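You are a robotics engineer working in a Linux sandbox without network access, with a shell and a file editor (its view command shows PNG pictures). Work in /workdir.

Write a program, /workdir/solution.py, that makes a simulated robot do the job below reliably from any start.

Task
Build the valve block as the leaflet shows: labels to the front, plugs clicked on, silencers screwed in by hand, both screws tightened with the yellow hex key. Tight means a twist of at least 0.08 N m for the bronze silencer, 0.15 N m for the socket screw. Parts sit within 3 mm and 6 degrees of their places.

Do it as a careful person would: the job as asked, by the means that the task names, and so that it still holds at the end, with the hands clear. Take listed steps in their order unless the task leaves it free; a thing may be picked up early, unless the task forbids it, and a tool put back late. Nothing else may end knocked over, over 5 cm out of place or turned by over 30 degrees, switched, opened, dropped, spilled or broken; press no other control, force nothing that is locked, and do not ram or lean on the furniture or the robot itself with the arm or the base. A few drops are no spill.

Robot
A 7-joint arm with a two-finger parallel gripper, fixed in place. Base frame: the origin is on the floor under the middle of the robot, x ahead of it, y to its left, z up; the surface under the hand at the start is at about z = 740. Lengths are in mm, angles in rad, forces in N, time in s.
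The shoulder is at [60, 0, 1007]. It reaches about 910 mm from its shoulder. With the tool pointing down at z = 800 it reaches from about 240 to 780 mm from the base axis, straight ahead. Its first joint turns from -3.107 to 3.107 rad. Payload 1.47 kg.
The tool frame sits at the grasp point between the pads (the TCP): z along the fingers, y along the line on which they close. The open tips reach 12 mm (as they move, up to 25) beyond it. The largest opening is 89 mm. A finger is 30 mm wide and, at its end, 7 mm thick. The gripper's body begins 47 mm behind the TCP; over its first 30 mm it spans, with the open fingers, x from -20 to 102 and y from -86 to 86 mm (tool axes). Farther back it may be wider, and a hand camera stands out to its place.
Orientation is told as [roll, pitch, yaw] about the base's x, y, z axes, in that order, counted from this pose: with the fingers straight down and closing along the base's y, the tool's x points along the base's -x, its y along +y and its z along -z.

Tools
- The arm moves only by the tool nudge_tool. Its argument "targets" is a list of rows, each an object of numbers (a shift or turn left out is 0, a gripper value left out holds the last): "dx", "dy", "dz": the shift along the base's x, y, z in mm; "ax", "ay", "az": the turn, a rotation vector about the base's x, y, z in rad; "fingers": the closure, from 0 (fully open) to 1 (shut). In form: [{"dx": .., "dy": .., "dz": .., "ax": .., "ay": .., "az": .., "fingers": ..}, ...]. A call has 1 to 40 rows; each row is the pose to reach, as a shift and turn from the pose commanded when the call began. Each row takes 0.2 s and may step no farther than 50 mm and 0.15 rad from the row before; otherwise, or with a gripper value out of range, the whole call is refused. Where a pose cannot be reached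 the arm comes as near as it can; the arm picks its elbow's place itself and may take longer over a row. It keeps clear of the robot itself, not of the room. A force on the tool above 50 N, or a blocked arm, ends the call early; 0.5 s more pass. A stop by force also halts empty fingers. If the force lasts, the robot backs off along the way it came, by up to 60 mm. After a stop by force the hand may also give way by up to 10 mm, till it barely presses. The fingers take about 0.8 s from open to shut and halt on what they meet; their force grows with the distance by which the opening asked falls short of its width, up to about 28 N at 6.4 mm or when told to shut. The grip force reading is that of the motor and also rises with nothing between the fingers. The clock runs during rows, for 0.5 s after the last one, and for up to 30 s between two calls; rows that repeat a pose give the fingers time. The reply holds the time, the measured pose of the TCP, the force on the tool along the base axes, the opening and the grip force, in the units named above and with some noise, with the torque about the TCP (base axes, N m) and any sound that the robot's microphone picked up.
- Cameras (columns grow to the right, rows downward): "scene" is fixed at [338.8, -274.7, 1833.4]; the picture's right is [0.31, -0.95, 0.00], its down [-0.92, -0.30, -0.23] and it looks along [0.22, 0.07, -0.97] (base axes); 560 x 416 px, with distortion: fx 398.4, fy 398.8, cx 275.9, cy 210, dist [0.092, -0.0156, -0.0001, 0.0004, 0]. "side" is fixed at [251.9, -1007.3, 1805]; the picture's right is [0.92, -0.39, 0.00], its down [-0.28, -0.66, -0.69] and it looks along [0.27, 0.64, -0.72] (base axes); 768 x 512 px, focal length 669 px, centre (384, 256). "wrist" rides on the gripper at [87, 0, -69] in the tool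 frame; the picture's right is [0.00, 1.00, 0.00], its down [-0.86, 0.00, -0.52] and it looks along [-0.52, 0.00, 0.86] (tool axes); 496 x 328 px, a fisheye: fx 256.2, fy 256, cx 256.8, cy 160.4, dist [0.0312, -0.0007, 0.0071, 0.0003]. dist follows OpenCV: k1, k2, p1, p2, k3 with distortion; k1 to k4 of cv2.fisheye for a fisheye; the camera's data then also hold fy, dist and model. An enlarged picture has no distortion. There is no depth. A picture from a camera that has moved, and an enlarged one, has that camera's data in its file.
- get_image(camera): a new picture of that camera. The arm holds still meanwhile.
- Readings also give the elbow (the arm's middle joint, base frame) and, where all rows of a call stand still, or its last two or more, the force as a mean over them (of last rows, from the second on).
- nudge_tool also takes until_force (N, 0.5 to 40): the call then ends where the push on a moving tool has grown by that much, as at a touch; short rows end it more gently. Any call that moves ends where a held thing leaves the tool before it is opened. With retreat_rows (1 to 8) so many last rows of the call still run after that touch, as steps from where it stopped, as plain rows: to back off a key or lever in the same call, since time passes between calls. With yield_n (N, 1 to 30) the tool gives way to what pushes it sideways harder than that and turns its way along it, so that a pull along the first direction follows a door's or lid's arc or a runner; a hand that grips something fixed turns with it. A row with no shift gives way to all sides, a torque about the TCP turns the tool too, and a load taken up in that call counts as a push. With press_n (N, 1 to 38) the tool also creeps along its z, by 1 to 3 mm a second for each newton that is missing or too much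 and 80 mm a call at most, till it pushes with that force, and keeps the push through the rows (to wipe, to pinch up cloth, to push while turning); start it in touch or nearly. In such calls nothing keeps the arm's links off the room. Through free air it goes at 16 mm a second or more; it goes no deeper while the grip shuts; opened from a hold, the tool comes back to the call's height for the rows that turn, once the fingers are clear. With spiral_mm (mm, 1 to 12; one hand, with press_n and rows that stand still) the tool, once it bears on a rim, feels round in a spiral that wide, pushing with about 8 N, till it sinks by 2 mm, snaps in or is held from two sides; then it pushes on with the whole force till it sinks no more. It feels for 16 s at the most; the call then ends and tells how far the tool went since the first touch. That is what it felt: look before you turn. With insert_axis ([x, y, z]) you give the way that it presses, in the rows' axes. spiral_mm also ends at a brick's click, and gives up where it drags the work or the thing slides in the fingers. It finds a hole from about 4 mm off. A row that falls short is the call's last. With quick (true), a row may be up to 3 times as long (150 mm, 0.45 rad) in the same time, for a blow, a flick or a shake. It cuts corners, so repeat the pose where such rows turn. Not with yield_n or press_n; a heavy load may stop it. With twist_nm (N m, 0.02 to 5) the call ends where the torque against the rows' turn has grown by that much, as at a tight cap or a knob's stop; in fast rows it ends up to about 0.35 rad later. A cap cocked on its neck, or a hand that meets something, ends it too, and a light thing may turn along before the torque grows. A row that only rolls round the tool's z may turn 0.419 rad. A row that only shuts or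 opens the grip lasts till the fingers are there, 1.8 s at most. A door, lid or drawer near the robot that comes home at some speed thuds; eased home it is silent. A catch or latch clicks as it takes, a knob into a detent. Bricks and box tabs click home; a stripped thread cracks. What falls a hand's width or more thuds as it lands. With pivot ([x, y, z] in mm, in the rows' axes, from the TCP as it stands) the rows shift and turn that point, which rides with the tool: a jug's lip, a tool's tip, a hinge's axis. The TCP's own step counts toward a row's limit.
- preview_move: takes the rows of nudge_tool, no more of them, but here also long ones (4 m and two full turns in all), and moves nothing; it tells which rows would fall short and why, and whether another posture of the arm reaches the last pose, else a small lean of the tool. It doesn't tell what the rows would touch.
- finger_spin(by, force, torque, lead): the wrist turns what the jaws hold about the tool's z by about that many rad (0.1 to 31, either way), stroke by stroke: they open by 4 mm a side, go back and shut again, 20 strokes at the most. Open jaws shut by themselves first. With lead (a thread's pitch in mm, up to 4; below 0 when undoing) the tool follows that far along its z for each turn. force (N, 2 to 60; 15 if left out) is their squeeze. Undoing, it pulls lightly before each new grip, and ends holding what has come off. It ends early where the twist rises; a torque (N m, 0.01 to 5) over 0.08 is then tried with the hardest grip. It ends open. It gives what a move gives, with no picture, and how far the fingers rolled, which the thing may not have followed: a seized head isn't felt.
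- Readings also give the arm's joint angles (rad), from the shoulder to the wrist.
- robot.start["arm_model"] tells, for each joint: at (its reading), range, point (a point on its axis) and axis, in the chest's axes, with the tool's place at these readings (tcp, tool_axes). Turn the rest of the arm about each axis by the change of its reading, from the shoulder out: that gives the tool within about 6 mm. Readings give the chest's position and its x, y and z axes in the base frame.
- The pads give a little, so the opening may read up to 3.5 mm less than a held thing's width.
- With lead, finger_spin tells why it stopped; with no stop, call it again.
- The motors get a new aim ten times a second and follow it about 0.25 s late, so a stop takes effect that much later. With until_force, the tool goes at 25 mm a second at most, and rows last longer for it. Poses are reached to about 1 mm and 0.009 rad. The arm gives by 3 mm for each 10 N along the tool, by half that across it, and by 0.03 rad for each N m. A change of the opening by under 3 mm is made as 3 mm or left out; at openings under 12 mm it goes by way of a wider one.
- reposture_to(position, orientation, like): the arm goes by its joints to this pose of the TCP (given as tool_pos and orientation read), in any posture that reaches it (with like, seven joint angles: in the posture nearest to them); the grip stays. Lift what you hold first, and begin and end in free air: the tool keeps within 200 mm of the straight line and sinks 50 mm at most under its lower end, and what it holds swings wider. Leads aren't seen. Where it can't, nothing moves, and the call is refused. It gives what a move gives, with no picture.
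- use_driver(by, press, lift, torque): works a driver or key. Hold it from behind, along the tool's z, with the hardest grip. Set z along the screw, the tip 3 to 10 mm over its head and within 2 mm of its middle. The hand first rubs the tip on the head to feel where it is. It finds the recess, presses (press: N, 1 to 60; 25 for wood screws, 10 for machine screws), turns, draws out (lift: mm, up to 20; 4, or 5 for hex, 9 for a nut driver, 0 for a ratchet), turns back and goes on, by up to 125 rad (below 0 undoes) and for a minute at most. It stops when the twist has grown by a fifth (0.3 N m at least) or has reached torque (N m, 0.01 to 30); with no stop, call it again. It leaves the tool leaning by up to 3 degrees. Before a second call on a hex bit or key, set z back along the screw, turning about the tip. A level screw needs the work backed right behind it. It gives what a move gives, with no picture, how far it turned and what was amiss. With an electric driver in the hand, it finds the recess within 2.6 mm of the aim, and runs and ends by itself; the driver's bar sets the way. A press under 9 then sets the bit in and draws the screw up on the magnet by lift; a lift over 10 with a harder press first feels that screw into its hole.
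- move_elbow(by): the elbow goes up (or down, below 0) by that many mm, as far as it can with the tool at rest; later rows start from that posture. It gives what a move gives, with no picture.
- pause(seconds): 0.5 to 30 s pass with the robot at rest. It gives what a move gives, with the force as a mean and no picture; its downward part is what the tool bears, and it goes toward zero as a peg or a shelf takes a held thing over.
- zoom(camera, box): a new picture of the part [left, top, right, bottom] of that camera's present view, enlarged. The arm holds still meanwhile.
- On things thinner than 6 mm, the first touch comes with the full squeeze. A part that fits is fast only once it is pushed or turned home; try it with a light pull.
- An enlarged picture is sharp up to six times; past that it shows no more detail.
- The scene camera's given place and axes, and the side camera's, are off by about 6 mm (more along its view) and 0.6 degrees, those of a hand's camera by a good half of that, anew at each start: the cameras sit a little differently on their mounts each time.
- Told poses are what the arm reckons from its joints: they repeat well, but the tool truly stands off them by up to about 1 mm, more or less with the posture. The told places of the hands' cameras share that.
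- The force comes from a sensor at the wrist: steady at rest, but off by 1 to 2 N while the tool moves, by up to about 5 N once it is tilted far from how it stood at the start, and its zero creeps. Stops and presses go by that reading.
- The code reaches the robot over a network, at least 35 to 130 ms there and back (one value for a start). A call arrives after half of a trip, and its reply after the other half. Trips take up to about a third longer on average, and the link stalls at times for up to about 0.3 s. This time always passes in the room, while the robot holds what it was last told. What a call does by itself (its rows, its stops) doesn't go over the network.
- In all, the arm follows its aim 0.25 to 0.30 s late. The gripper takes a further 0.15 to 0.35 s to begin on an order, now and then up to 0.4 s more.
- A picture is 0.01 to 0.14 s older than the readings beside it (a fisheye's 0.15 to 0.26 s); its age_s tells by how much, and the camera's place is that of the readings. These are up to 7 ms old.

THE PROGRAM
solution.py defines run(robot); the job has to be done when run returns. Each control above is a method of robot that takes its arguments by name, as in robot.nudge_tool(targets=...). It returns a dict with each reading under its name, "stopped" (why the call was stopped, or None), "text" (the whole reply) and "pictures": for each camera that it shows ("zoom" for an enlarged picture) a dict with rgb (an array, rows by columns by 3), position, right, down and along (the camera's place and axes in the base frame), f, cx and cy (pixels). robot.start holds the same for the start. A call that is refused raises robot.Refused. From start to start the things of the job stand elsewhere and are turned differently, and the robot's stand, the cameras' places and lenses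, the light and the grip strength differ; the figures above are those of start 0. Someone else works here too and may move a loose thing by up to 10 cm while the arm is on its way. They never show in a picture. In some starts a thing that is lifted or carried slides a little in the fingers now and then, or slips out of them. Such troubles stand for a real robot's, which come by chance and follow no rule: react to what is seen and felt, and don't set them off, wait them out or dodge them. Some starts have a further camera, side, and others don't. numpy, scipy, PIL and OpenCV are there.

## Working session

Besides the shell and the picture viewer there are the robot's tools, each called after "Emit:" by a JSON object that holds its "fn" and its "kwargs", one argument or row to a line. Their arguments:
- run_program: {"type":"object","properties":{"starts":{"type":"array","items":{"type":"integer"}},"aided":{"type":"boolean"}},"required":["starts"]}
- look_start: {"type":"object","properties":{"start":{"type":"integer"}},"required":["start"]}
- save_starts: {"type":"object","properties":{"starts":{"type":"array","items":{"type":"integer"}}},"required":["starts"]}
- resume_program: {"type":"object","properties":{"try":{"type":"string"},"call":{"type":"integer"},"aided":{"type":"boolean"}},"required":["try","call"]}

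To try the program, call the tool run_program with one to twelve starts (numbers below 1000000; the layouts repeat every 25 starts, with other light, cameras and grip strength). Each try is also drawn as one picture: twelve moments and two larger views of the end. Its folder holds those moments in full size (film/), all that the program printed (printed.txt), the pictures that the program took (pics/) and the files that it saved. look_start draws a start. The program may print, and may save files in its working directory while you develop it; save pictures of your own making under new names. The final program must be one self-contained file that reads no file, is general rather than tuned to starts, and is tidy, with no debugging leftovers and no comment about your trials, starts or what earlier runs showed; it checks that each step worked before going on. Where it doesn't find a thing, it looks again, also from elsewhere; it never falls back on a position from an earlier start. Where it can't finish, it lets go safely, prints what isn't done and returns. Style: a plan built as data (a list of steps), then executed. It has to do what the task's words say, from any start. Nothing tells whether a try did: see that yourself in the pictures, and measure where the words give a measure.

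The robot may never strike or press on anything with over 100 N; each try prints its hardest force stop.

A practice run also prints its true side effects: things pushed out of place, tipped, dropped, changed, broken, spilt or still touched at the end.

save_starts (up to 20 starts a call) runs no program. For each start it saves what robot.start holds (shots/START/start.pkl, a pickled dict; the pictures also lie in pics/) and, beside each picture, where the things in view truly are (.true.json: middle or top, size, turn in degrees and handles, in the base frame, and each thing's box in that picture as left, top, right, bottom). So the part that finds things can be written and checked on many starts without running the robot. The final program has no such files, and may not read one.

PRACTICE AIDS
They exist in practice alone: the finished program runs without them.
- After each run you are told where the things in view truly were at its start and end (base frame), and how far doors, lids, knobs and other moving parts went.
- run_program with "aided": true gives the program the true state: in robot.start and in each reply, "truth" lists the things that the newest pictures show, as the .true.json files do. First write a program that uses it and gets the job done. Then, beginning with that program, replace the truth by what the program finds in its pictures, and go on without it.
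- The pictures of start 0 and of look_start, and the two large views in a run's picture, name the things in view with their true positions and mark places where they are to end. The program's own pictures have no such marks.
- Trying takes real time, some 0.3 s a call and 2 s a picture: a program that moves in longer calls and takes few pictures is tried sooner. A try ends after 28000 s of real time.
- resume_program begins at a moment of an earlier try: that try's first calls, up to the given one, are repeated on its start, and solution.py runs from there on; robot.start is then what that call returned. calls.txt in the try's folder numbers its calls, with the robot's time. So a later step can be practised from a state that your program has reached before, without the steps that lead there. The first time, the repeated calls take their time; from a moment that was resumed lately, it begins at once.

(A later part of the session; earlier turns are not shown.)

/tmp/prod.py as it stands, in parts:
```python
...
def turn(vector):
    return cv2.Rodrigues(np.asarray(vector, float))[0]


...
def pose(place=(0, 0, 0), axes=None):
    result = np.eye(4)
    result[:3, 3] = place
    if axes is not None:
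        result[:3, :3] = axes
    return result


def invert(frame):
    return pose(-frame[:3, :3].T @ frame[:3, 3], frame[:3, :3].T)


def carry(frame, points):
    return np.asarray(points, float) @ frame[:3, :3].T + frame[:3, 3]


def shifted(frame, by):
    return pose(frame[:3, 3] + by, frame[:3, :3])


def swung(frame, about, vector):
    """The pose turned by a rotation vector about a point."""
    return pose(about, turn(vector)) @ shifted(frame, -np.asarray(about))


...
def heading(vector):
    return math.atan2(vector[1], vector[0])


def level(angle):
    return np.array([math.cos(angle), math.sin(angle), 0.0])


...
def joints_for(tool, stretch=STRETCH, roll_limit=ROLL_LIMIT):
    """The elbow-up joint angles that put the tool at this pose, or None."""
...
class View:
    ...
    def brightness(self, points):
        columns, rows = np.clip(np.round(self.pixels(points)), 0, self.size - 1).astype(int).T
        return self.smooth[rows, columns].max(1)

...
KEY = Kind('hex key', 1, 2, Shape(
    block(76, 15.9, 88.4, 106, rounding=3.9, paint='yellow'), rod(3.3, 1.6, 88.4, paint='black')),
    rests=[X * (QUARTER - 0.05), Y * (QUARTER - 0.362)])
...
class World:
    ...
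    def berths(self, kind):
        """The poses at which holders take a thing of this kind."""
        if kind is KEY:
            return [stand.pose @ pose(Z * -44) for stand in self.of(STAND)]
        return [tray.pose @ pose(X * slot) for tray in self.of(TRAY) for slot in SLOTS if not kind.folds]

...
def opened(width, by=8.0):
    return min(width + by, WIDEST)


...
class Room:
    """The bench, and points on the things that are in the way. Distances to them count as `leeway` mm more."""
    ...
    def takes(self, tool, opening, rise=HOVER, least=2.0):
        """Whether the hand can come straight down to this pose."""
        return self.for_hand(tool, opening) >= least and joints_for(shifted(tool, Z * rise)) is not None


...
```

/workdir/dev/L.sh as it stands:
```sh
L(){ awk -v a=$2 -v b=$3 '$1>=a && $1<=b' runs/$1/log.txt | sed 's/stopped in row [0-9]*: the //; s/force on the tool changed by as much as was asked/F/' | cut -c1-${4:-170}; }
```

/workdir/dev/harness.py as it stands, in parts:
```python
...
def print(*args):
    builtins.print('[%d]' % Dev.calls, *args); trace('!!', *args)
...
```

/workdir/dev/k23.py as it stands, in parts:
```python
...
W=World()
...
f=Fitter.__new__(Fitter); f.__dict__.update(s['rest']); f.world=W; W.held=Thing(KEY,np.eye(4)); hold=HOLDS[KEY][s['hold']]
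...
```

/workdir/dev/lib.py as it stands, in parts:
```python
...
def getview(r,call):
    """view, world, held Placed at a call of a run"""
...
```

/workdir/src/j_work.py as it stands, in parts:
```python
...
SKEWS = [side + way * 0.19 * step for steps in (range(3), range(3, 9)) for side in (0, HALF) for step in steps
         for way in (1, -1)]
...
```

```bash
cd /workdir; cat dev/k23.py; cat dev/sub.py; cat dev/lib.py; cat dev/s1.py; grep -n "KEY_STRETCH" src/*.py; cat src/g_arm.py; sed -n '/^class Room/,/^def route/p' src/h_plan.py
```

```text
exec(open('/workdir/dev/lib.py').read())
s=pickle.load(open('/workdir/runs/041_start315/state22.pkl','rb'))
print(s['arm']['joints'],joints_for(s['arm']['tool'],700,4)); 
W=World()
for d in s['things']:
    t=Thing(K[d['kind']],d['pose']); t.fixed=d['fixed']; W.things.append(t)
f=Fitter.__new__(Fitter); f.__dict__.update(s['rest']); f.world=W; W.held=Thing(KEY,np.eye(4)); hold=HOLDS[KEY][s['hold']]
class A: pass
f.arm=A(); f.arm.tool=s['arm']['tool']
print(W.of(STAND)[0].pose[:3,3], f.key_yaw, hold, np.round(f.in_hand,2))
b=f.free_berth(KEY,Room(W.things),hold,invert(f.in_hand)); print(heading(b[:,0]))
for h in (0,44,55,60,75):
    T=shifted(b,Z*h)@invert(f.in_hand); j=joints_for(T,700,4)
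    lo=[x for x in range(560,700,2) if joints_for(T,x,4) is not None][0]
    print(h,np.round(T[:3,3]),np.round(j,2),lo, tilt_of(T))
R=recs('041_start315')
for c in R:
    if c>815: print(c,np.round(R[c]['tool'][:3,3]))
def sub(f,a,b):
    s=open('/workdir/src/'+f.removesuffix('.py')+'.py').read(); assert s.count(a)==1,(s.count(a),a); open('/workdir/src/'+f.removesuffix('.py')+'.py','w').write(s.replace(a,b))
def cut(f,a,b,new):
    s=open('/workdir/src/'+f.removesuffix('.py')+'.py').read(); i=s.index(a); j=s.index(b,i) if b else len(s); open('/workdir/src/'+f.removesuffix('.py')+'.py','w').write(s[:i]+new+s[j:])
import pickle,sys,glob,time
def trace(*a): pass
exec(''.join(open(f).read() for f in sorted(glob.glob('/workdir/src/*.py'))))
np.set_printoptions(suppress=True,linewidth=160)
def eye_of(s):
    S=pickle.load(open(f'/workdir/shots/{s}/start.pkl','rb'))
    return Eye(S['pictures']['wrist'],pose(S['tool_pos'],Rotation.from_euler('xyz',S['orientation']).as_matrix()@HAND_DOWN))
EYE=eye_of(0); EYE.mount=twist(np.array([86.1404,-3.2006,-65.0843,-0.4224,-0.4336,1.5315])); EYE.cast=np.array([1.01,1,1.17],np.float32)
def load(n): return pickle.load(open(glob.glob('/workdir/runs/%03d_*/log.pkl'%n)[0],'rb'))
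def loads(n,s): return pickle.load(open('/workdir/runs/%03d_start%d/log.pkl'%(n,s),'rb'))
def V_(l,eye=None): return View(l['pic'],pose(l['p'],l['R']),l['opening'],eye or EYE)
def overlay(v,items,k=1,gain=1,screens=()):
    im=cv2.resize(np.clip(v.rgb*float(gain),0,255).astype(np.uint8),None,fx=k,fy=k,interpolation=cv2.INTER_CUBIC)
    for (shape,frame),c in zip(items,itertools.cycle([(0,255,0),(255,0,255),(0,255,255)])):
        p=v.edges(shape,frame,screens)[0]
        for u in v.pixels(p): cv2.circle(im,tuple(int(t) for t in np.round((u+.5)*k-.5)),1 if k>1 else 0,c,-1)
    return im
PCOL=np.array([(0,0,0),(120,120,120),(255,255,255),(0,0,0),(0,80,255),(0,0,130),(255,0,0),(255,130,0),(255,255,0),(160,160,0),(120,60,20)],np.uint8)
def paintmap(v):
    P=v.paints*np.array([.01,.5,1,1,1,.9,1,1,1,.8,.7])[:,None,None]; im=PCOL[P.argmax(0)]; im[P.max(0)<=0]=(0,255,0); im[np.abs(P).max(0)==0]=(0,70,0); return im
def out(ims,name='/workdir/view/a.png',cols=None,size=None):
    if size: ims=[cv2.resize(i,(size,size),interpolation=cv2.INTER_AREA) for i in ims]
    h=max(i.shape[0] for i in ims); w=max(i.shape[1] for i in ims); ims=[np.pad(i,((0,h-i.shape[0]),(0,w-i.shape[1]),(0,0))) for i in ims]
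    cols=cols or len(ims); ims=list(ims)+[np.zeros_like(ims[0])]*(-len(ims)%cols)
    cv2.imwrite(name,np.vstack([np.hstack(ims[i:i+cols]) for i in range(0,len(ims),cols)])[...,::-1])
def survey(s):
    L=loads(19,s); e=eye_of(s); c=np.median(np.vstack([l['pic']['rgb'].reshape(-1,3) for l in L[:4]]),0); e.cast=(c/c[1]).astype(np.float32)
    return L,[V_(l,e) for l in L]
K={k.name:k for k in KINDS}
def rundir(r): return glob.glob('/workdir/runs/%s*'%r)[0] if not r[-1].isdigit() or '_' not in r else '/workdir/runs/'+r
def recs(r): return {d['call']:d for d in pickle.load(open(rundir(r)+'/views.pkl','rb'))}
def getview(r,call):
    """view, world, held Placed at a call of a run"""
    d=recs(r)[call]; e=eye_of(0); e.mount,e.cast=d['mount'],d['cast']
    fs=sorted(glob.glob(rundir(r)+'/pics/*_zoom.png'),key=lambda f:int(f.split('/')[-1].split('_')[0])); idx=sorted(recs(r)).index(call); f=fs[len(fs)-len(recs(r))+idx]
    v=View(dict(rgb=cv2.imread(f)[...,::-1].copy(),f=d['f'],cx=d['cx'],cy=d['cy']),d['tool'],d['opening'],e)
    W=World()
    for n,p,fx in d['things']:
        t=Thing(K[n],p); t.fixed=fx; W.things.append(t)
    held=d['held'] and Thing(K[d['held'][0]],d['tool']@d['held'][1])
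    return v,W,held
def shown(r,call,k=1.5,plain=False):
    v,W,held=getview(r,call); T=W.things+([held] if held else [])
    g=min(2.5,150/np.percentile(v.rgb,70)); im=cv2.resize(np.clip(v.rgb*float(g),0,255).astype(np.uint8),None,fx=k,fy=k,interpolation=cv2.INTER_CUBIC)
    for t in [] if plain else T:
        p=v.edges(t.shape,t.pose,[o for o in T if o is not t])[0]
        for u in v.pixels(p): cv2.circle(im,tuple(int(x) for x in np.round((u+.5)*k-.5)),1 if k>1.2 else 0,(255,0,255) if t is held else (0,255,0),-1)
    cv2.putText(im,str(call),(3,14),0,0.5,(255,255,0),1); return im
exec(open('/workdir/dev/lib.py').read())
r='041_start323'; ims=[]
v,W,_=getview(r,691); true=[t for t in W.loose(SCREW)][0].pose; print(true)
for c in (408,682,685,688,691,695):
    v,W,_=getview(r,c); W.things=[t for t in W.things if t.fixed or t.kind is not SCREW]; W.upset=True
    f,p=settle(SCREW.shape,true,v,RESTING,screens=W.things)
    print(c,np.round(f[:3,3],1),np.round(p,2),'blobs',[np.round(v.point_at(b,746)[:2]) for b in W.blobs(SCREW,v)])
    px=v.pixels(carry(true,SCREW.heart)); t=time.time()
    print('   ',[(np.round(g.pose[:3,3]),round(g.pose[2,2],2),np.round(g.proof[2:],2)) for g in W.likely(SCREW,v,px,W.things)][:3],time.time()-t)
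    ims+=[overlay(v,[(SCREW.shape,f)],gain=2,screens=W.things),paintmap(v)]
out(ims,cols=4,size=400)
src/h_plan.py:10:KEY_STRETCH = STRETCH - 22      # leaves enough reach to put the key back after it has slid in the fingers
src/h_plan.py:155:            posture = joints_for(frame @ grip, KEY_STRETCH if kind is KEY else STRETCH)
src/j_work.py:185:        seats = [seat for seat in seats if self.world.held or joints_for(seat @ grip, KEY_STRETCH) is not None]
# ---------------------------------------------------------------- the robot's controls

WIDEST = 89.0


def way_between(frame, other):
    """How far two poses differ, with a turn counted as it shows 100 mm away."""
    return norm(twist_of(invert(frame) @ other) * (1, 1, 1, 100, 100, 100))


def between(start, end, step=45.0, bend=0.14):
    """The poses on the straight way from one pose to another, without the first."""
    shift, swing = end[:3, 3] - start[:3, 3], turn_of(end[:3, :3] @ start[:3, :3].T)
    count = max(1, math.ceil(max(norm(shift) / step, norm(swing) / bend) - 1e-6))
    return [pose(start[:3, 3] + shift * k / count, turn(swing * k / count) @ start[:3, :3])
            for k in range(1, count + 1)]


class Arm:
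    """The robot's controls in terms of poses. `aim` is the commanded pose, from which the rows of a move count."""

    def __init__(self, robot):
        self.robot, self.snapped = robot, False
        self.note(robot.start)
        self.aim = self.tool

    def note(self, reply):
        self.reply, self.opening, self.stopped = reply, reply['opening'], reply['stopped']
        self.tool = pose(reply['tool_pos'], Rotation.from_euler('xyz', reply['orientation']).as_matrix() @ HAND_DOWN)
        self.force, self.moment = np.array(reply['wrist_force']), np.array(reply['moment'])
        self.joints = np.array(reply['joint angles'])
        self.snapped |= any(line.startswith('heard') and 'snap' in line for line in reply['text'].splitlines())

    def follow(self, poses, opening=None, **options):
        """Goes through the poses, one row each, and tells whether it got to the last."""
        for first in range(0, len(poses), 40):
            chunk, start = poses[first:first + 40], self.aim
            rows = [dict(zip(('dx', 'dy', 'dz', 'ax', 'ay', 'az'),
                             map(float, [*(goal - start)[:3, 3], *turn_of(goal[:3, :3] @ start[:3, :3].T)])))
                    for goal in chunk]
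            if opening is not None:
                rows[0]['fingers'] = float(np.clip(1 - opening / WIDEST, 0, 1))
            self.note(self.robot.nudge_tool(targets=rows, **options))
            if not self.stopped and 'out of reach' not in self.reply['text']:
                self.aim = chunk[-1]
                continue
            self.aim = self.tool
            if "row's line" in self.reply['text']:
                line = [step for pair in zip([start, *chunk], chunk) for step in between(*pair, 0.1, 0.001)]
                self.aim = min(line, key=lambda step: way_between(step, self.tool))
            return False
        return True

    def go(self, *goals, step=45.0, bend=0.14, **options):
        """Goes straight to each goal in turn and settles at the last."""
        poses = [row for pair in zip([self.aim, *goals], goals) for row in between(*pair, step, bend)]
        return self.follow(poses + poses[-1:], **options)

    def reposture(self, goal, joints):
        angles = Rotation.from_matrix(goal[:3, :3] @ HAND_DOWN).as_euler('xyz')
        self.note(self.robot.reposture_to(position=goal[:3, 3].tolist(), orientation=angles.tolist(),
                                          like=joints.tolist()))
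        self.aim = self.tool if self.stopped else goal
        return not self.stopped

    def rest(self):
        self.follow([self.aim] * 2)

    def grip(self, opening):
        self.follow([self.aim], opening)


class Room:
    """The bench, and points on the things that are in the way. Distances to them count as `leeway` mm more."""

    def __init__(self, things, leeway=0.0):
        clouds = [carry(thing.pose, thing.shape.cloud) for thing in things]
        self.points = np.vstack([np.zeros((0, 3)), *clouds])
        self.shyness = np.concatenate([[], *(np.full(len(cloud), 10.0 * (thing.kind is LEAFLET) - leeway)
                                             for thing, cloud in zip(things, clouds))])

    def around(self, shape, frame, far=30.0):
        """How far a placed shape is from the nearest thing, or `far` if that is less."""
        corners = carry(frame, shape.hull)
        near = ((self.points > corners.min(0) - far - 10) & (self.points < corners.max(0) + far + 10)).all(1)
        return (shape.distance(carry(invert(frame), self.points[near])) - self.shyness[near]).min(initial=far)

    def for_hand(self, tool, opening):
        """The room that the hand has at this pose; negative if the arm cannot put it there."""
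        over_bench = carry(tool, HAND.hull)[:, 2].min() - BENCH
        if over_bench < 0 or joints_for(tool) is None:
            return -1.0
        return min(over_bench + 3, self.around(HAND, tool) * 1.5, self.around(fingers(round(opening)), tool))

    def for_parts(self, tool, parts):
        """The room that some shapes have that are placed in the tool frame."""
        return min(self.around(shape, tool @ frame) for shape, frame in parts)

    def clears(self, tools, parts, least):
        """Whether such shapes keep off the bench, and have so much room, at all of these poses."""
        return all(lowest(tool, parts) > BENCH + 10 and self.for_parts(tool, parts) >= least for tool in tools)

    def takes(self, tool, opening, rise=HOVER, least=2.0):
        """Whether the hand can come straight down to this pose."""
        return self.for_hand(tool, opening) >= least and joints_for(shifted(tool, Z * rise)) is not None


def variants(kind, frame):
    """The poses of a kind that look the same as this one; of a lying round thing, those with a nearly level x."""
    count = kind.folds or 12
    angles = [math.tau * step / count for step in range(count)]
    if not kind.folds and abs(frame[2, 2]) < 0.99:
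        angles = [heading(frame[2, :2]) + side + roll for roll in (0, -0.25, 0.25) for side in (-QUARTER, QUARTER)]
    return [frame @ pose(axes=turn(Z * angle)) for angle in angles]


def floor_of(kind, axes):
    """The plane, in a thing's frame, that the fingers must stay above when it is set down with these axes."""
    return axes[2], kind.shape.lowest(axes[2]) + 2


def grip_with(kind, hold, axes, floors, aside=0, shallow=False):
    """The tool's pose in a thing's frame that keeps the finger tips off the floors, or None.

    The pads are to lie as near as may be to so far `aside` of the hold's heart, and to reach deep unless `shallow`.
    """
    across, closing, along = axes.T
    round_side = not (kind.folds or hold.axis[2])       # the pads must reach well past its middle
    least = hold.least + 4 * (1 - abs(along[2])) * round_side
    shifts = np.arange(-12, 13, 2)
    reach = np.full(len(shifts), float(least + 2 if shallow else max(hold.reach, least + 1)))
    for up, height in floors:
        corner = 15 * abs(up @ across) + (hold.width / 2 + 12) * abs(up @ closing)
        free = up @ hold.heart + shifts * (up @ across) - corner
        reach = np.minimum(reach, (free - height) / max(-up @ along, 0.02))
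    best = np.argmax(100 * (reach >= least) + reach - 0.25 * np.abs(shifts - aside))
    if reach[best] < least or any(up @ along > 0.05 for up, _ in floors):
        return None
    return pose(hold.heart + shifts[best] * across + (reach[best] - tip_depth(hold.width)) * along, axes)


def approaches(thing):
    """The ways in which the hand can meet a thing as it lies: its pose, the hold, and the tool's axes in its frame."""
    kind = thing.kind
    for frame, hold, side in itertools.product(variants(kind, thing.pose), HOLDS[kind], (1, -1)):
        if abs(frame[2, :3] @ hold.axis) < 0.6 and (side > 0 or kind.folds or hold.axis[2]):
            for angle in np.radians(np.arange(0, 360, 5)):
                along = turn(hold.axis * angle) @ (X if hold.axis[2] else -Z)
                axes = np.c_[np.cross(side * hold.axis, along), side * hold.axis, along]
                if tilt_of(frame[:3, :3] @ axes) <= STEEPEST:
                    yield frame, hold, axes


def hides_tip(grip):
    """Whether the key's handle comes between the camera and the key's tip in this grip."""
    camera = carry(grip, CAMERA)
    return KEY.shape.hides(np.array([15 * Z + 8 * level(heading(camera))]), camera, 3)[0]


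def picks(thing, rest, room, joints, styles=STYLES[:1]):
    """The picks that there is room for and after which the thing can be put into a rest, the best first.

    With no rest, the thing is to be mounted.
    """
    kind = thing.kind
    floors = [SEATED if rest is None or thing.pose[2, 2] > 0.99 else floor_of(kind, rest)]
    rest = np.eye(3) if rest is None else rest
    floors += [floor_of(kind, rest)]
    for style in styles:
        found = []
        for frame, hold, axes in approaches(thing):
            grip = grip_with(kind, hold, axes, [floor_of(kind, frame[:3, :3]), *floors], *style)
            if grip is None or abs(rest[2] @ hold.axis) > 0.05 or kind is KEY and hides_tip(grip):
                continue
            posture = joints_for(frame @ grip, KEY_STRETCH if kind is KEY else STRETCH)
            if posture is not None and HAND.distance(carry(invert(grip), kind.shape.cloud)).min() > 3:
                tilts = np.array([tilt_of(frame @ grip), tilt_of(rest @ axes)])
                awkward = grip[2, 0] < -0.1 if kind is KEY else kind.folds == 1 and grip[0, 0] < 0
                cost = (tilts @ (1 + tilts) + 0.03 * np.abs(posture - joints).sum()
                        + 0.5 * (hold is not HOLDS[kind][0]) + 0.2 * awkward)
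                found.append((cost, frame, hold, grip))
        for least, spare in ((5, 14), (2, 14), (1.5, 7)):
            for _, frame, hold, grip in sorted(found, key=lambda option: option[0]):
                if room.takes(frame @ grip, opened(hold.width, spare), least=least):
                    yield Pick(frame, hold, grip, opened(hold.width, spare), None)


def free_spots(room, kind, near):
    """Places within easy reach where the bench has room for a thing of this kind, the nearest first."""
    spots = [np.array([x, y, BENCH]) for x in range(420, 701, 40) for y in range(-440, 441, 40)]
    spots = sorted((spot for spot in spots if norm(spot[:2] - SHOULDER[:2]) < 640), key=lambda spot: norm(spot - near))
    needed = kind.shape.radius + 30
    free = (spot for spot in spots if np.linalg.norm(room.points[:, :2] - spot[:2], axis=1).min() > needed)
    return list(itertools.islice(free, 12))


def clears_bench(kind, hold, grip, rest):
    """Whether the hand stays over the bench when it sets a thing down in this rest."""
    hull = np.vstack([HAND.hull, fingers(round(opened(hold.width))).hull])
    return carry(kind.standing(rest, Z, BENCH) @ grip, hull)[:, 2].min() > BENCH + 0.5


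def put_down(kind, hold, grip, rest, room, spots, joints):
    """Where on these spots the hand can set down what it holds, in this rest, the easiest first at each spot."""
    for spot in spots:
        frames = [kind.standing(turn(Z * step * math.pi / 8) @ rest, spot, BENCH) for step in range(16)]
        postures = [(frame, joints_for(frame @ grip, STRETCH - 10)) for frame in frames]
        reachable = [(frame, norm(posture - joints)) for frame, posture in postures if posture is not None]
        for frame, _ in sorted(reachable, key=lambda pair: pair[1]):
            if room.takes(frame @ grip, opened(hold.width), least=4):
                yield frame


def plan_pick(thing, others, serves, joints):
    """A pick whose grip `serves` the work to come; or else one that brings the thing nearer to such a pick; or None."""
    kind, room, verdicts = thing.kind, Room(others), {}
    spots = free_spots(room, kind, thing.middle)

    def direct(thing):
        for pick in picks(thing, None, room, joints):
            way = (pick.hold.width, *np.round(pick.grip, 2).ravel())
            if way not in verdicts:
                verdicts[way] = serves(pick.hold, pick.grip)
            if verdicts[way]:
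                return pick
        return None

    def distinct(thing, rest, styles):
        taken = []
        for pick in picks(thing, rest, room, joints, styles):
            new = all(np.abs(pick.grip - other)[:3, :3].max() > 0.2 for other in taken)
            if new and clears_bench(kind, pick.hold, pick.grip, rest):
                taken.append(pick.grip)
                yield pick

    def plan(thing, regrips, effort, styles=STYLES[:1]):
        if not regrips:
            return direct(thing)
        for rest in kind.stations[:1] if regrips == 1 else kind.stations:
            for pick in itertools.islice(distinct(thing, rest, styles), 4):
                goals = put_down(kind, pick.hold, pick.grip, rest, room, spots, joints_for(pick.pose @ pick.grip))
                for goal in itertools.islice(goals, 24):
                    askew = (Thing(kind, swung(goal, carry(goal, kind.heart), Z * angle)) for angle in (-0.12, 0.12))
                    if next(effort) < 200 and all(plan(each, regrips - 1, effort) for each in askew):
                        return pick._replace(goal=goal)
        return None

    def topplings():
        for pick in picks(thing, thing.pose[:3, :3], room, joints, STYLES):
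            for tipped in (pick.pose[:3, :3] @ turn(pick.hold.axis * lean) for lean in (1, -1)):
                if tilt_of(tipped @ pick.grip[:3, :3]) < 1.1:
                    for goal in put_down(kind, pick.hold, pick.grip, tipped, room, spots, joints):
                        yield pick._replace(goal=goal)

    if not kind.folds and thing.pose[2, 2] < -0.5:      # no grip can turn a round thing over that stands on its head
        return next(topplings(), None)
    return next(filter(None, (plan(thing, regrips, itertools.count(), STYLES) for regrips in range(4))), None)


def drags(thing, room, joints):
    """Where the shut finger tips can bear on a thing's top, with shifts that draw it into the open; the best first."""
    kind, heart = thing.kind, carry(thing.pose, thing.kind.heart)
    top = np.r_[heart[:2], carry(thing.pose, corners_of(kind.shape.pieces[0]))[:, 2].max()]
    rolling = np.cross(thing.pose[:3, 2], Z) * (not kind.folds)     # the way in which it would roll from under the tips
    shifts = [35 * (way - 0.72 * rolling * (rolling @ way)) for way in map(level, np.arange(16) * math.pi / 8)]
    tight = min(room.around(kind.shape, thing.pose), 3) - 0.5

    def gain(shift):
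        reach, free = norm((heart + shift - SHOULDER)[:2]), room.around(kind.shape, shifted(thing.pose, shift), 45)
        return free - 0.2 * abs(reach - 480) - 0.5 * max(420 - (heart + shift)[0], 0) - 0.1 * shift @ thing.pose[:3, 2]

    found = []
    for yaw, aside, lean in itertools.product(np.arange(24) * math.pi / 12, (0, -6, 6, -11, 11), (0, 0.5)):
        tool = hand_down(top + aside * level(yaw) + Z * tip_depth(0), yaw)
        tool = swung(tool, top, outward(top) * lean)
        if room.takes(tool, 0, least=1.5):
            cost = 4 * lean + abs(aside) / 11 - abs(rolling @ level(yaw)) - 0.3 * min(room.for_hand(tool, 0), 5)
            found.append((cost + 0.05 * np.abs(joints_for(tool) - joints).sum(), tool))
    for shift in sorted(shifts, key=gain, reverse=True):
        if all(room.around(kind.shape, shifted(thing.pose, shift * share)) > tight for share in (0.3, 0.6, 1)):
            for _, tool in sorted(found, key=lambda pair: pair[0]):
                if all(room.takes(shifted(tool, shift * share), 0, least=1.5) for share in (0.5, 1)):
                    yield tool, shift


def arcs(room, tool, about, opening, first, last):
    """The unbroken runs of angles between two bounds through which the tool can swing about an upright."""
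    runs, before = [[]], None
    for angle in np.arange(first, last + 0.01, math.pi / 24):
        swing = swung(tool, about, Z * angle)
        joints = joints_for(swing, STRETCH - 15) if room.takes(swing, opening, 36) else None
        if joints is None or before is not None and np.abs(joints - before).max() > 0.6:
            runs.append([])
        runs[-1] += [] if joints is None else [angle]
        before = joints
    return runs


def sector(room, tool, about, opening):
    """The highest and the lowest angle of the widest swing, of a little over half a turn at most, about an upright."""
    widest = max(arcs(room, tool, about, opening, -HALF, 2.5 * HALF), key=len)[:48] or [0.0]
    spare = max(0, len(widest) - 29) // 2
    return widest[-1 - spare], widest[spare]


def seat_for(seat, kind, room, hold, grip):
    """The like of a seat at which there is room to mount a thing with this grip, and to turn it; or None."""
    if kind in (SILENCER, SCREW, KEY):
        if tilt_of(seat @ grip) > 0.85 or not any(hold is each for each in HOLDS[kind][:1 + (kind is KEY)]):
            return None
        opening = hold.width if kind is KEY else opened(hold.width)
        high, low = sector(room, shifted(seat @ grip, Z * 3), seat[:3, 3], opening)
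        return swung(seat, seat[:3, 3], Z * high) if high - low > (1.3 if kind is KEY else 0.5) else None
    if hold is not HOLDS[kind][0] or tilt_of(seat @ grip) > 0.2 or kind is BAR and grip[0, 0] < 0:
        return None
    return next((frame for frame in sorted(variants(kind, seat), key=lambda frame: -(frame @ grip)[:3, 0] @ seat[:3, 0])
                 if room.takes(frame @ grip, opened(hold.width))), None)


def route(room, start, goal, joints, parts):
```

```bash
cd /workdir; cp -r src dev/bak/src041; cat >> dev/k23.py <<'E'
g=invert(f.in_hand); room=Room(W.things); berth=W.berths(KEY)[0]
def need(T):
    return ([x for x in range(500,700,2) if joints_for(T,x) is not None]+[None])[0]
for sk in SKEWS:
    seat=pose(berth[:3,3],turn(Z*(f.key_yaw+sk)))
    print(round(sk,2),need(seat@g),need(shifted(seat,Z*60)@g),room.takes(seat@g,opened(hold.width),least=1.5))
E
python3 dev/k23.py; . dev/L.sh; L 041_start315 780 900 220 | grep -v " base \| over " | head -60
```

```text
[-0.311  0.225 -0.194  1.953  0.637  0.574  2.098] [-0.49015756  0.21875581  0.          1.96079801  0.57183932  0.55189586  2.13771968]
[ 700.4709606  -489.37194457  792.01317233] -1.8008367120118163 Hold(axis=array([0., 1., 0.]), width=16, heart=(0, 0, 97), reach=9, least=3) [[ 0.84 -0.   -0.54 49.53]
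 [ 0.   -1.   -0.    0.04]
 [-0.54 -0.01 -0.84 99.23]
 [ 0.    0.    0.    1.  ]]
1.7207559415779767
0 [ 698. -478.  858.] [-0.55  1.12  0.    0.78 -0.54  0.92 -2.01] 638 0.5691744379462069
44 [ 698. -478.  902.] [-0.54  1.09  0.    0.71 -0.51  1.   -2.06] 642 0.5691744379462069
55 [ 698. -478.  913.] [-0.54  1.09  0.    0.69 -0.5   1.03 -2.07] 644 0.5691744379462069
60 [ 698. -478.  918.] [-0.54  1.09  0.    0.67 -0.49  1.04 -2.08] 644 0.5691744379462069
75 [ 698. -478.  933.] [-0.54  1.1   0.    0.62 -0.48  1.08 -2.1 ] 646 0.5691744379462069
817 [ 618. -258.  962.]
0.0 None None False
0.0 None None False
0.19 None None False
-0.19 None None False
0.38 None None False
-0.38 None None False
3.14 682 690 False
3.14 682 690 False
3.33 658 664 False
2.95 None None False
3.52 638 644 True
2.76 None None False
0.57 None None False
-0.57 None None False
0.76 None None False
-0.76 None None False
0.95 None None False
-0.95 676 682 False
1.14 None None False
-1.14 652 658 False
1.33 None None False
-1.33 634 638 True
1.52 None None False
-1.52 618 622 True
3.71 622 626 True
2.57 None None False
3.9 610 614 True
2.38 None None False
4.09 602 606 True
2.19 None None False
4.28 None None False
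2.0 None None False
4.47 602 608 True
1.81 None None False
4.66 612 616 True
1.62 None None False
 780 1390.5 REFUSED reposture_to it found no way there; nothing moved
 780 1390.5 !! tighten the right screw with the key: it found no way there; nothing moved
 784 1394.8 tip 0.040 109.095
 784 1394.8 held 0 [-0.42  0.01  0.02][-0.001  0.004 -0.001] P(a911 s0.69 p0.86 e0.57 m94) P(a911 s0.69 p0.86 e0.57 m94)
 788 1401.1 rim 0.150 F
 791 1403.2 tip -0.005 107.305
 791 1403.2 held 0 [ 0.21  0.03 -0.  ][-0.001 -0.002 -0.003] P(a825 s0.62 p0.87 e0.64 m119) P(a825 s0.62 p0.87 e0.64 m119)
 794 1408.0 tap [0. 0. 0.] [ 0.55 -0.76  3.22] [ 1.  -0.4  0.8]
 795 1409.9 pushed [ 0.54 -0.77  3.23] [ 1.1 -0.3  0.7]
 796 1411.7 seek -0.073 0.235 [ 2.1 -0.5 -0.1] None
 797 1412.7 eased -0.273 0.087 [ 1.4 -0.3 -0.3]
 799 1415.2 wind 0.186 -0.046 [0.2 0.4 1.2] torque grew by the amount asked
 800 1416.3 wind 0.266 0.016 [ 2.5 -1.2 -0.2] None
 801 1417.3 wind 0.346 0.136 [ 2.2 -0.3  0. ] None
 802 1418.3 wind 0.426 0.129 [ 1.6 -0.2  0.1] None
 803 1419.3 wind 0.506 0.154 [ 2.  -0.5 -0.4] None
 804 1420.3 wind 0.586 0.110 [ 2.1 -1.3 -0.7] None
 805 1421.3 wind 0.666 0.140 [ 1.5 -0.7 -0.2] None
 806 1422.4 wind 0.746 0.173 [ 3.2 -1.3 -0.8] None
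 807 1423.4 wind 0.826 0.173 [ 2.6 -0.8 -0.7] None
 808 1424.4 wind 0.906 0.221 [ 3.2 -0.7 -0.4] None
 809 1425.4 wind 0.986 0.225 [ 3.9 -1.2 -1.2] None
 810 1426.4 wind 1.066 0.243 [ 3.9 -1.3 -0.9] None
 811 1427.4 wind 1.079 0.151 [ 1.7 -0.6 -0.3] torque grew by the amount asked
 812 1428.3 wind 1.086 0.194 [ 1.5 -0.9  0.6] torque grew by the amount asked
 813 1429.2 wind 1.096 0.286 [ 1.8 -1.1  0.5] torque grew by the amount asked
 817 1432.3 measured screw [-0.07 -0.33  0.01] [-0.11 -0.02  0.16][ 0.    -0.    -0.001] P(a178 s1.00 p0.67 e0.95 m75)
 817 1432.3 ==== step 22 put the key back cpu 133
 817 1432.3 REFUSED reposture_to it found no way there; nothing moved
 818 1435.8 REFUSED reposture_to it found no way there; nothing moved
 818 1435.8 !! put the key back: it found no way there; nothing moved
 818 1435.8 REFUSED reposture_to it found no way there; nothing moved
 822 1443.0 >> out of reach, approached as far as the arm can: row 1 (row 1: the arm is stretched; short by 7.0 mm and 0.0 rad)
 822 1443.0 !! put the key back: the hand did not get there: it is out of reach
 824 1445.1 >> out of reach, approached as far as the arm can: row 1 (row 1: the arm is stretched; short by 7.0 mm and 0.0 rad)
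 824 1445.1 !! put the key back: the hand did not get there: it is out of reach
 826 1447.2 >> out of reach, approached as far as the arm can: row 1 (row 1: the arm is stretched; short by 7.0 mm and 0.0 rad)
 826 1447.2 !! put the key back: the hand did not get there: it is out of reach
 828 1449.2 >> out of reach, approached as far as the arm can: row 1 (row 1: the arm is stretched; short by 7.0 mm and 0.0 rad)
 828 1449.2 !! put the key back: the hand did not get there: it is out of reach
 830 1451.0 >> out of reach, approached as far as the arm can: row 1 (row 1: the arm is stretched; short by 7.0 mm and 0.0 rad)
 830 1451.0 !! put the key back: the hand did not get there: it is out of reach
 832 1452.9 >> out of reach, approached as far as the arm can: row 1 (row 1: the arm is stretched; short by 7.0 mm and 0.0 rad)
 832 1452.9 !! put the key back: the hand did not get there: it is out of reach
 834 1454.8 >> out of reach, approached as far as the arm can: row 1 (row 1: the arm is stretched; short by 7.0 mm and 0.0 rad)
 834 1454.8 !! put the key back: the hand did not get there: it is out of reach
 836 1456.7 >> out of reach, approached as far as the arm can: row 1 (row 1: the arm is stretched; short by 7.0 mm and 0.0 rad)
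 836 1456.7 !! put the key back: the hand did not get there: it is out of reach
 838 1458.7 >> out of reach, approached as far as the arm can: row 1 (row 1: the arm is stretched; short by 7.0 mm and 0.0 rad)
 838 1458.7 !! put the key back: the hand did not get there: it is out of reach
 840 1460.8 >> out of reach, approached as far as the arm can: row 1 (row 1: the arm is stretched; short by 7.0 mm and 0.0 rad)
 847 1475.1 !! Not done from step 22 put the key back
```

```bash
cd /workdir; cat dev/L.sh; for d in runs/04[01]_*; do echo "$d: $(grep -h ' tip ' $d/log.txt | awk '{printf "%s/%d ", $4, $5}' | sed 's/0\.\([0-9][0-9]\)[0-9]/.\1/g' | cut -c1-420)"; done
```

```text
L(){ awk -v a=$2 -v b=$3 '$1>=a && $1<=b' runs/$1/log.txt | sed 's/stopped in row [0-9]*: the //; s/force on the tool changed by as much as was asked/F/' | cut -c1-${4:-170}; }
runs/040_start203: .00/93 -.01/88 -.01/100 -.00/93 -.01/100 -.02/97 .00/91 -.01/91 -.01/102 -.00/98 -.01/79 -.00/55 
runs/040_start209: -.01/127 -.00/132 -.00/127 -.01/132 -.00/121 -.01/131 -.00/128 -.01/126 -.01/122 -.01/110 .00/84 
runs/040_start210: -.01/130 -.01/118 -.01/141 -.00/144 -.00/131 -.01/131 -.00/139 -.00/130 -.00/134 -.00/134 .00/103 -.02/87 
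runs/040_start217: .00/80 -.01/72 -.01/83 -.01/83 -.01/69 -.00/79 -.01/82 -.01/79 -.01/86 -.01/90 -.01/94 -.01/66 -.00/52 
runs/040_start305: .00/117 -.00/119 -.00/117 -.01/118 .00/117 -.01/108 -.00/116 -.01/118 -.01/109 -.00/111 -.01/106 -.01/109 -.01/109 -.00/114 -.01/96 -.00/80 
runs/040_start309: -.00/129 -.00/123 -.01/119 -.01/132 -.01/119 -.01/124 .00/126 .02/123 -.03/123 -.02/125 -.02/96 .00/80 
runs/040_start310: -.01/127 -.00/122 -.00/130 -.01/129 -.01/132 -.02/113 .00/90 
runs/040_start317: .00/100 -.01/102 -.01/112 -.01/115 -.03/107 -.01/102 .00/109 -.01/103 -.00/102 -.01/98 -.01/105 .02/76 -.02/78 
runs/040_start319: .00/112 -.00/110 -.00/111 -.00/106 -.01/105 -.01/113 -.00/95 -.00/81 
runs/040_start320: .05/114 -.07/110 -.01/124 -.01/122 -.31/57 -.29/56 -.32/55 -.32/52 .06/124 -.02/114 -.00/122 -.01/121 -.01/120 -.00/131 -.00/109 .00/65 
runs/040_start321: -.00/113 -.00/108 -.01/113 -.00/121 -.00/115 -.00/116 .00/106 -.01/112 -.00/120 -.01/116 -.02/95 -.00/79 
runs/040_start322: .03/112 .00/114 .00/106 .00/104 -.01/74 
runs/041_start300: .02/125 .02/129 .01/137 .03/129 .00/132 .00/132 -.00/127 .01/136 -.01/129 -.00/138 -.01/137 -.00/130 .00/114 
runs/041_start301: -.01/118 -.00/112 -.00/121 -.00/130 -.00/131 -.00/116 -.00/121 -.01/121 -.01/125 -.01/115 .00/105 
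runs/041_start302: -.00/108 -.00/103 -.00/142 .02/116 -.09/90 -.00/106 -.03/103 -.01/112 .00/101 -.01/103 -.00/125 -.00/89 .00/75 
runs/041_start304: -.02/86 -.00/94 -.01/97 -.00/98 -.01/100 -.01/99 -.03/91 .00/80 
runs/041_start306: .00/123 .00/118 .01/137 -.04/114 -.01/138 -.01/126 -.01/116 -.01/114 -.01/132 -.00/132 .00/102 .00/76 
runs/041_start307: -.01/119 -.00/116 -.00/134 -.00/131 -.00/134 .01/124 -.01/131 -.00/136 -.00/131 -.00/136 -.00/141 -.02/109 .00/97 
runs/041_start308: -.00/115 -.00/118 -.00/134 -.01/129 -.00/128 -.00/129 -.00/122 -.00/117 -.00/119 -.01/118 -.01/123 -.01/93 .00/79 
runs/041_start312: -.00/132 -.00/126 -.00/125 -.01/125 -.02/131 -.01/118 -.01/108 -.00/98 -.00/128 -.00/126 -.00/124 -.01/125 -.00/124 -.01/114 -.00/97 
runs/041_start315: -.01/65 .00/45 .24/1 -.21/8 -.18/3 -.20/10 -.35/-18 -.35/-18 .01/73 .00/42 -.34/-14 -.16/-2 -.32/0 -.14/7 -.01/80 -.18/6 -.00/79 -.13/11 .00/90 -.11/9 -.35/14 .04/109 -.00/107 
runs/041_start322: .02/111 .00/110 -.01/99 -.00/101 -.00/103 .01/101 .00/105 .01/97 .02/96 .07/106 -.00/81 .01/114 .03/112 .00/103 .00/98 .02/106 .00/106 .00/103 .00/104 .03/110 .00/102 .03/106 .00/102 .03/103 .00/106 .02/123 -.01/90 
runs/041_start323: 
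runs/041_start347: .02/107 -.28/39 -.29/40 -.30/37 -.29/40 -.30/40 -.29/37 -.30/40 -.29/38 -.30/40 -.29/37 -.30/40 -.28/38 .04/76 .01/77 -.03/126 -.01/139 .00/137 .00/135 .00/136 .04/112 .03/74 -.04/135 -.00/130 .04/63 -.05/143 .05/99 -.05/118 .05/93 .07/97 -.11/54 .03/76 .00/93 .00/85 .00/97 .00/80 .04/94 .00/87 -.01/98 -.01/102 .00/133 .01/121 -.00/98 -.00/116 .00/113 .00/130 .00/121 .00/119 -.00/97 .00/81 
```

```bash
cd /workdir; cat > dev/k24.py <<'E'
exec(open('/workdir/dev/lib.py').read())
import re
for r in ('040_start320','041_start347','041_start302','041_start322'):
    for line in open(f'/workdir/runs/{r}/log.txt'):
        w=line.split()
        if len(w)>3 and w[2]=='tip' and abs(float(w[3]))>0.06:
            c=int(w[0]); v,W,held=getview(r,c)
            frame,across=held.pose,v.tool[:3,1]
            angles=np.linspace(-0.35,0.35,141)
            tries=np.array([swung(frame,carry(frame,(0,0,97)),across*a) for a in angles])
            ends=tries[:,:3,3]+1.6*Z+3.3*level(heading((v.camera-frame)[:3,3]))
            d=np.min([v.brightness(ends+across*a) for a in (-2,0,2)],axis=0)
            st=d[6:]-d[:-6]
            print(r,c,w[3],w[4][:4],'near',round(st[53:82].max()),' '.join('%d'%x for x in d[::5]))
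E
python3 dev/k24.py
```

```text
040_start320 566 -0.070 110. near 112 97 102 102 108 109 110 117 120 124 128 129 131 243 241 242 242 242 242 241 240 241 239 239 240 240 237 181 169 207
040_start320 631 -0.315 57.4 near 1 175 168 227 226 226 225 224 225 223 221 221 220 220 219 218 218 156 153 151 149 147 144 142 139 211 215 216 232 243
040_start320 638 -0.295 56.4 near 1 182 175 170 228 226 225 225 226 223 220 219 218 215 215 202 157 154 150 150 147 145 142 136 218 218 224 242 249 248
040_start320 642 -0.325 55.5 near 1 173 189 228 227 227 227 226 222 221 223 222 220 221 221 193 152 151 149 147 145 140 140 138 216 216 222 239 246 250
040_start320 649 -0.320 52.0 near 3 174 165 225 223 223 221 221 220 218 215 214 212 210 212 171 150 149 147 145 142 141 139 136 217 216 220 241 248 248
040_start320 678 0.065 124. near 124 103 106 102 104 104 102 103 105 108 109 114 114 118 118 121 118 122 240 246 246 246 246 245 245 244 244 243 229 238
041_start347 601 -0.280 39.7 near -1 171 168 163 202 202 201 201 200 200 198 197 195 194 144 140 137 134 132 130 128 184 189 197 210 221 220 215 215 215
041_start347 605 -0.290 40.5 near 0 166 163 158 198 198 197 196 195 194 195 192 190 190 189 187 158 137 136 135 133 131 128 126 188 189 195 212 221 219
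041_start347 609 -0.300 37.7 near 0 158 153 149 189 188 188 187 186 186 184 184 183 181 180 178 177 131 129 127 126 125 123 121 181 182 184 202 211 210
041_start347 616 -0.295 40.2 near 0 165 163 158 198 196 195 194 192 191 190 188 185 184 182 182 139 136 136 132 131 130 127 191 193 197 211 224 222 219
041_start347 620 -0.300 40.5 near 1 167 164 182 202 201 199 199 198 198 197 195 194 192 191 191 188 140 140 137 135 134 132 130 192 193 195 210 222 224
041_start347 627 -0.290 37.2 near -1 170 167 161 200 200 199 197 196 193 193 190 188 187 185 185 139 139 137 134 134 133 129 194 196 200 214 227 226 222
041_start347 631 -0.300 40.7 near 0 168 165 163 202 201 200 199 199 198 196 196 195 192 192 192 188 141 140 137 135 134 132 131 194 194 198 214 225 225
041_start347 638 -0.295 38.6 near 0 163 162 155 194 193 191 190 188 187 187 185 183 183 179 177 135 133 131 130 129 127 125 188 190 194 205 218 220 215
041_start347 642 -0.305 40.0 near 0 165 162 193 199 197 197 197 196 194 194 194 192 189 188 189 186 138 137 136 132 130 130 128 190 191 193 210 221 222
041_start347 649 -0.295 37.7 near -1 167 167 160 199 199 197 196 194 193 192 190 188 187 184 182 139 138 136 134 133 131 130 192 195 198 213 225 225 220
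041_start347 653 -0.300 40.2 near 0 159 156 173 192 191 189 189 188 188 186 186 184 182 183 180 180 133 131 130 128 127 125 123 183 183 187 200 213 213
041_start347 660 -0.285 38.1 near 0 163 161 154 193 190 190 187 186 185 185 181 179 178 176 176 135 133 130 128 127 125 124 185 188 190 204 216 216 212
041_start347 915 0.070 97.9 near 98 87 91 90 88 90 86 88 85 86 83 86 86 87 126 124 115 95 153 195 195 195 195 195 195 195 195 195 195 196
041_start347 924 -0.110 54.8 near 99 89 92 91 92 92 92 92 93 94 94 142 146 145 140 137 131 105 153 205 205 205 204 203 204 204 204 204 204 204
041_start302 562 -0.095 90.9 near 77 93 98 99 103 101 102 103 105 105 108 107 219 236 232 227 213 218 219 221 224 227 227 215 142 136 104 85 101 105
041_start322 647 0.070 106. near 106 96 100 98 97 94 98 96 99 96 95 94 96 94 96 94 98 99 163 206 207 208 207 207 207 192 176 176 173 170
```

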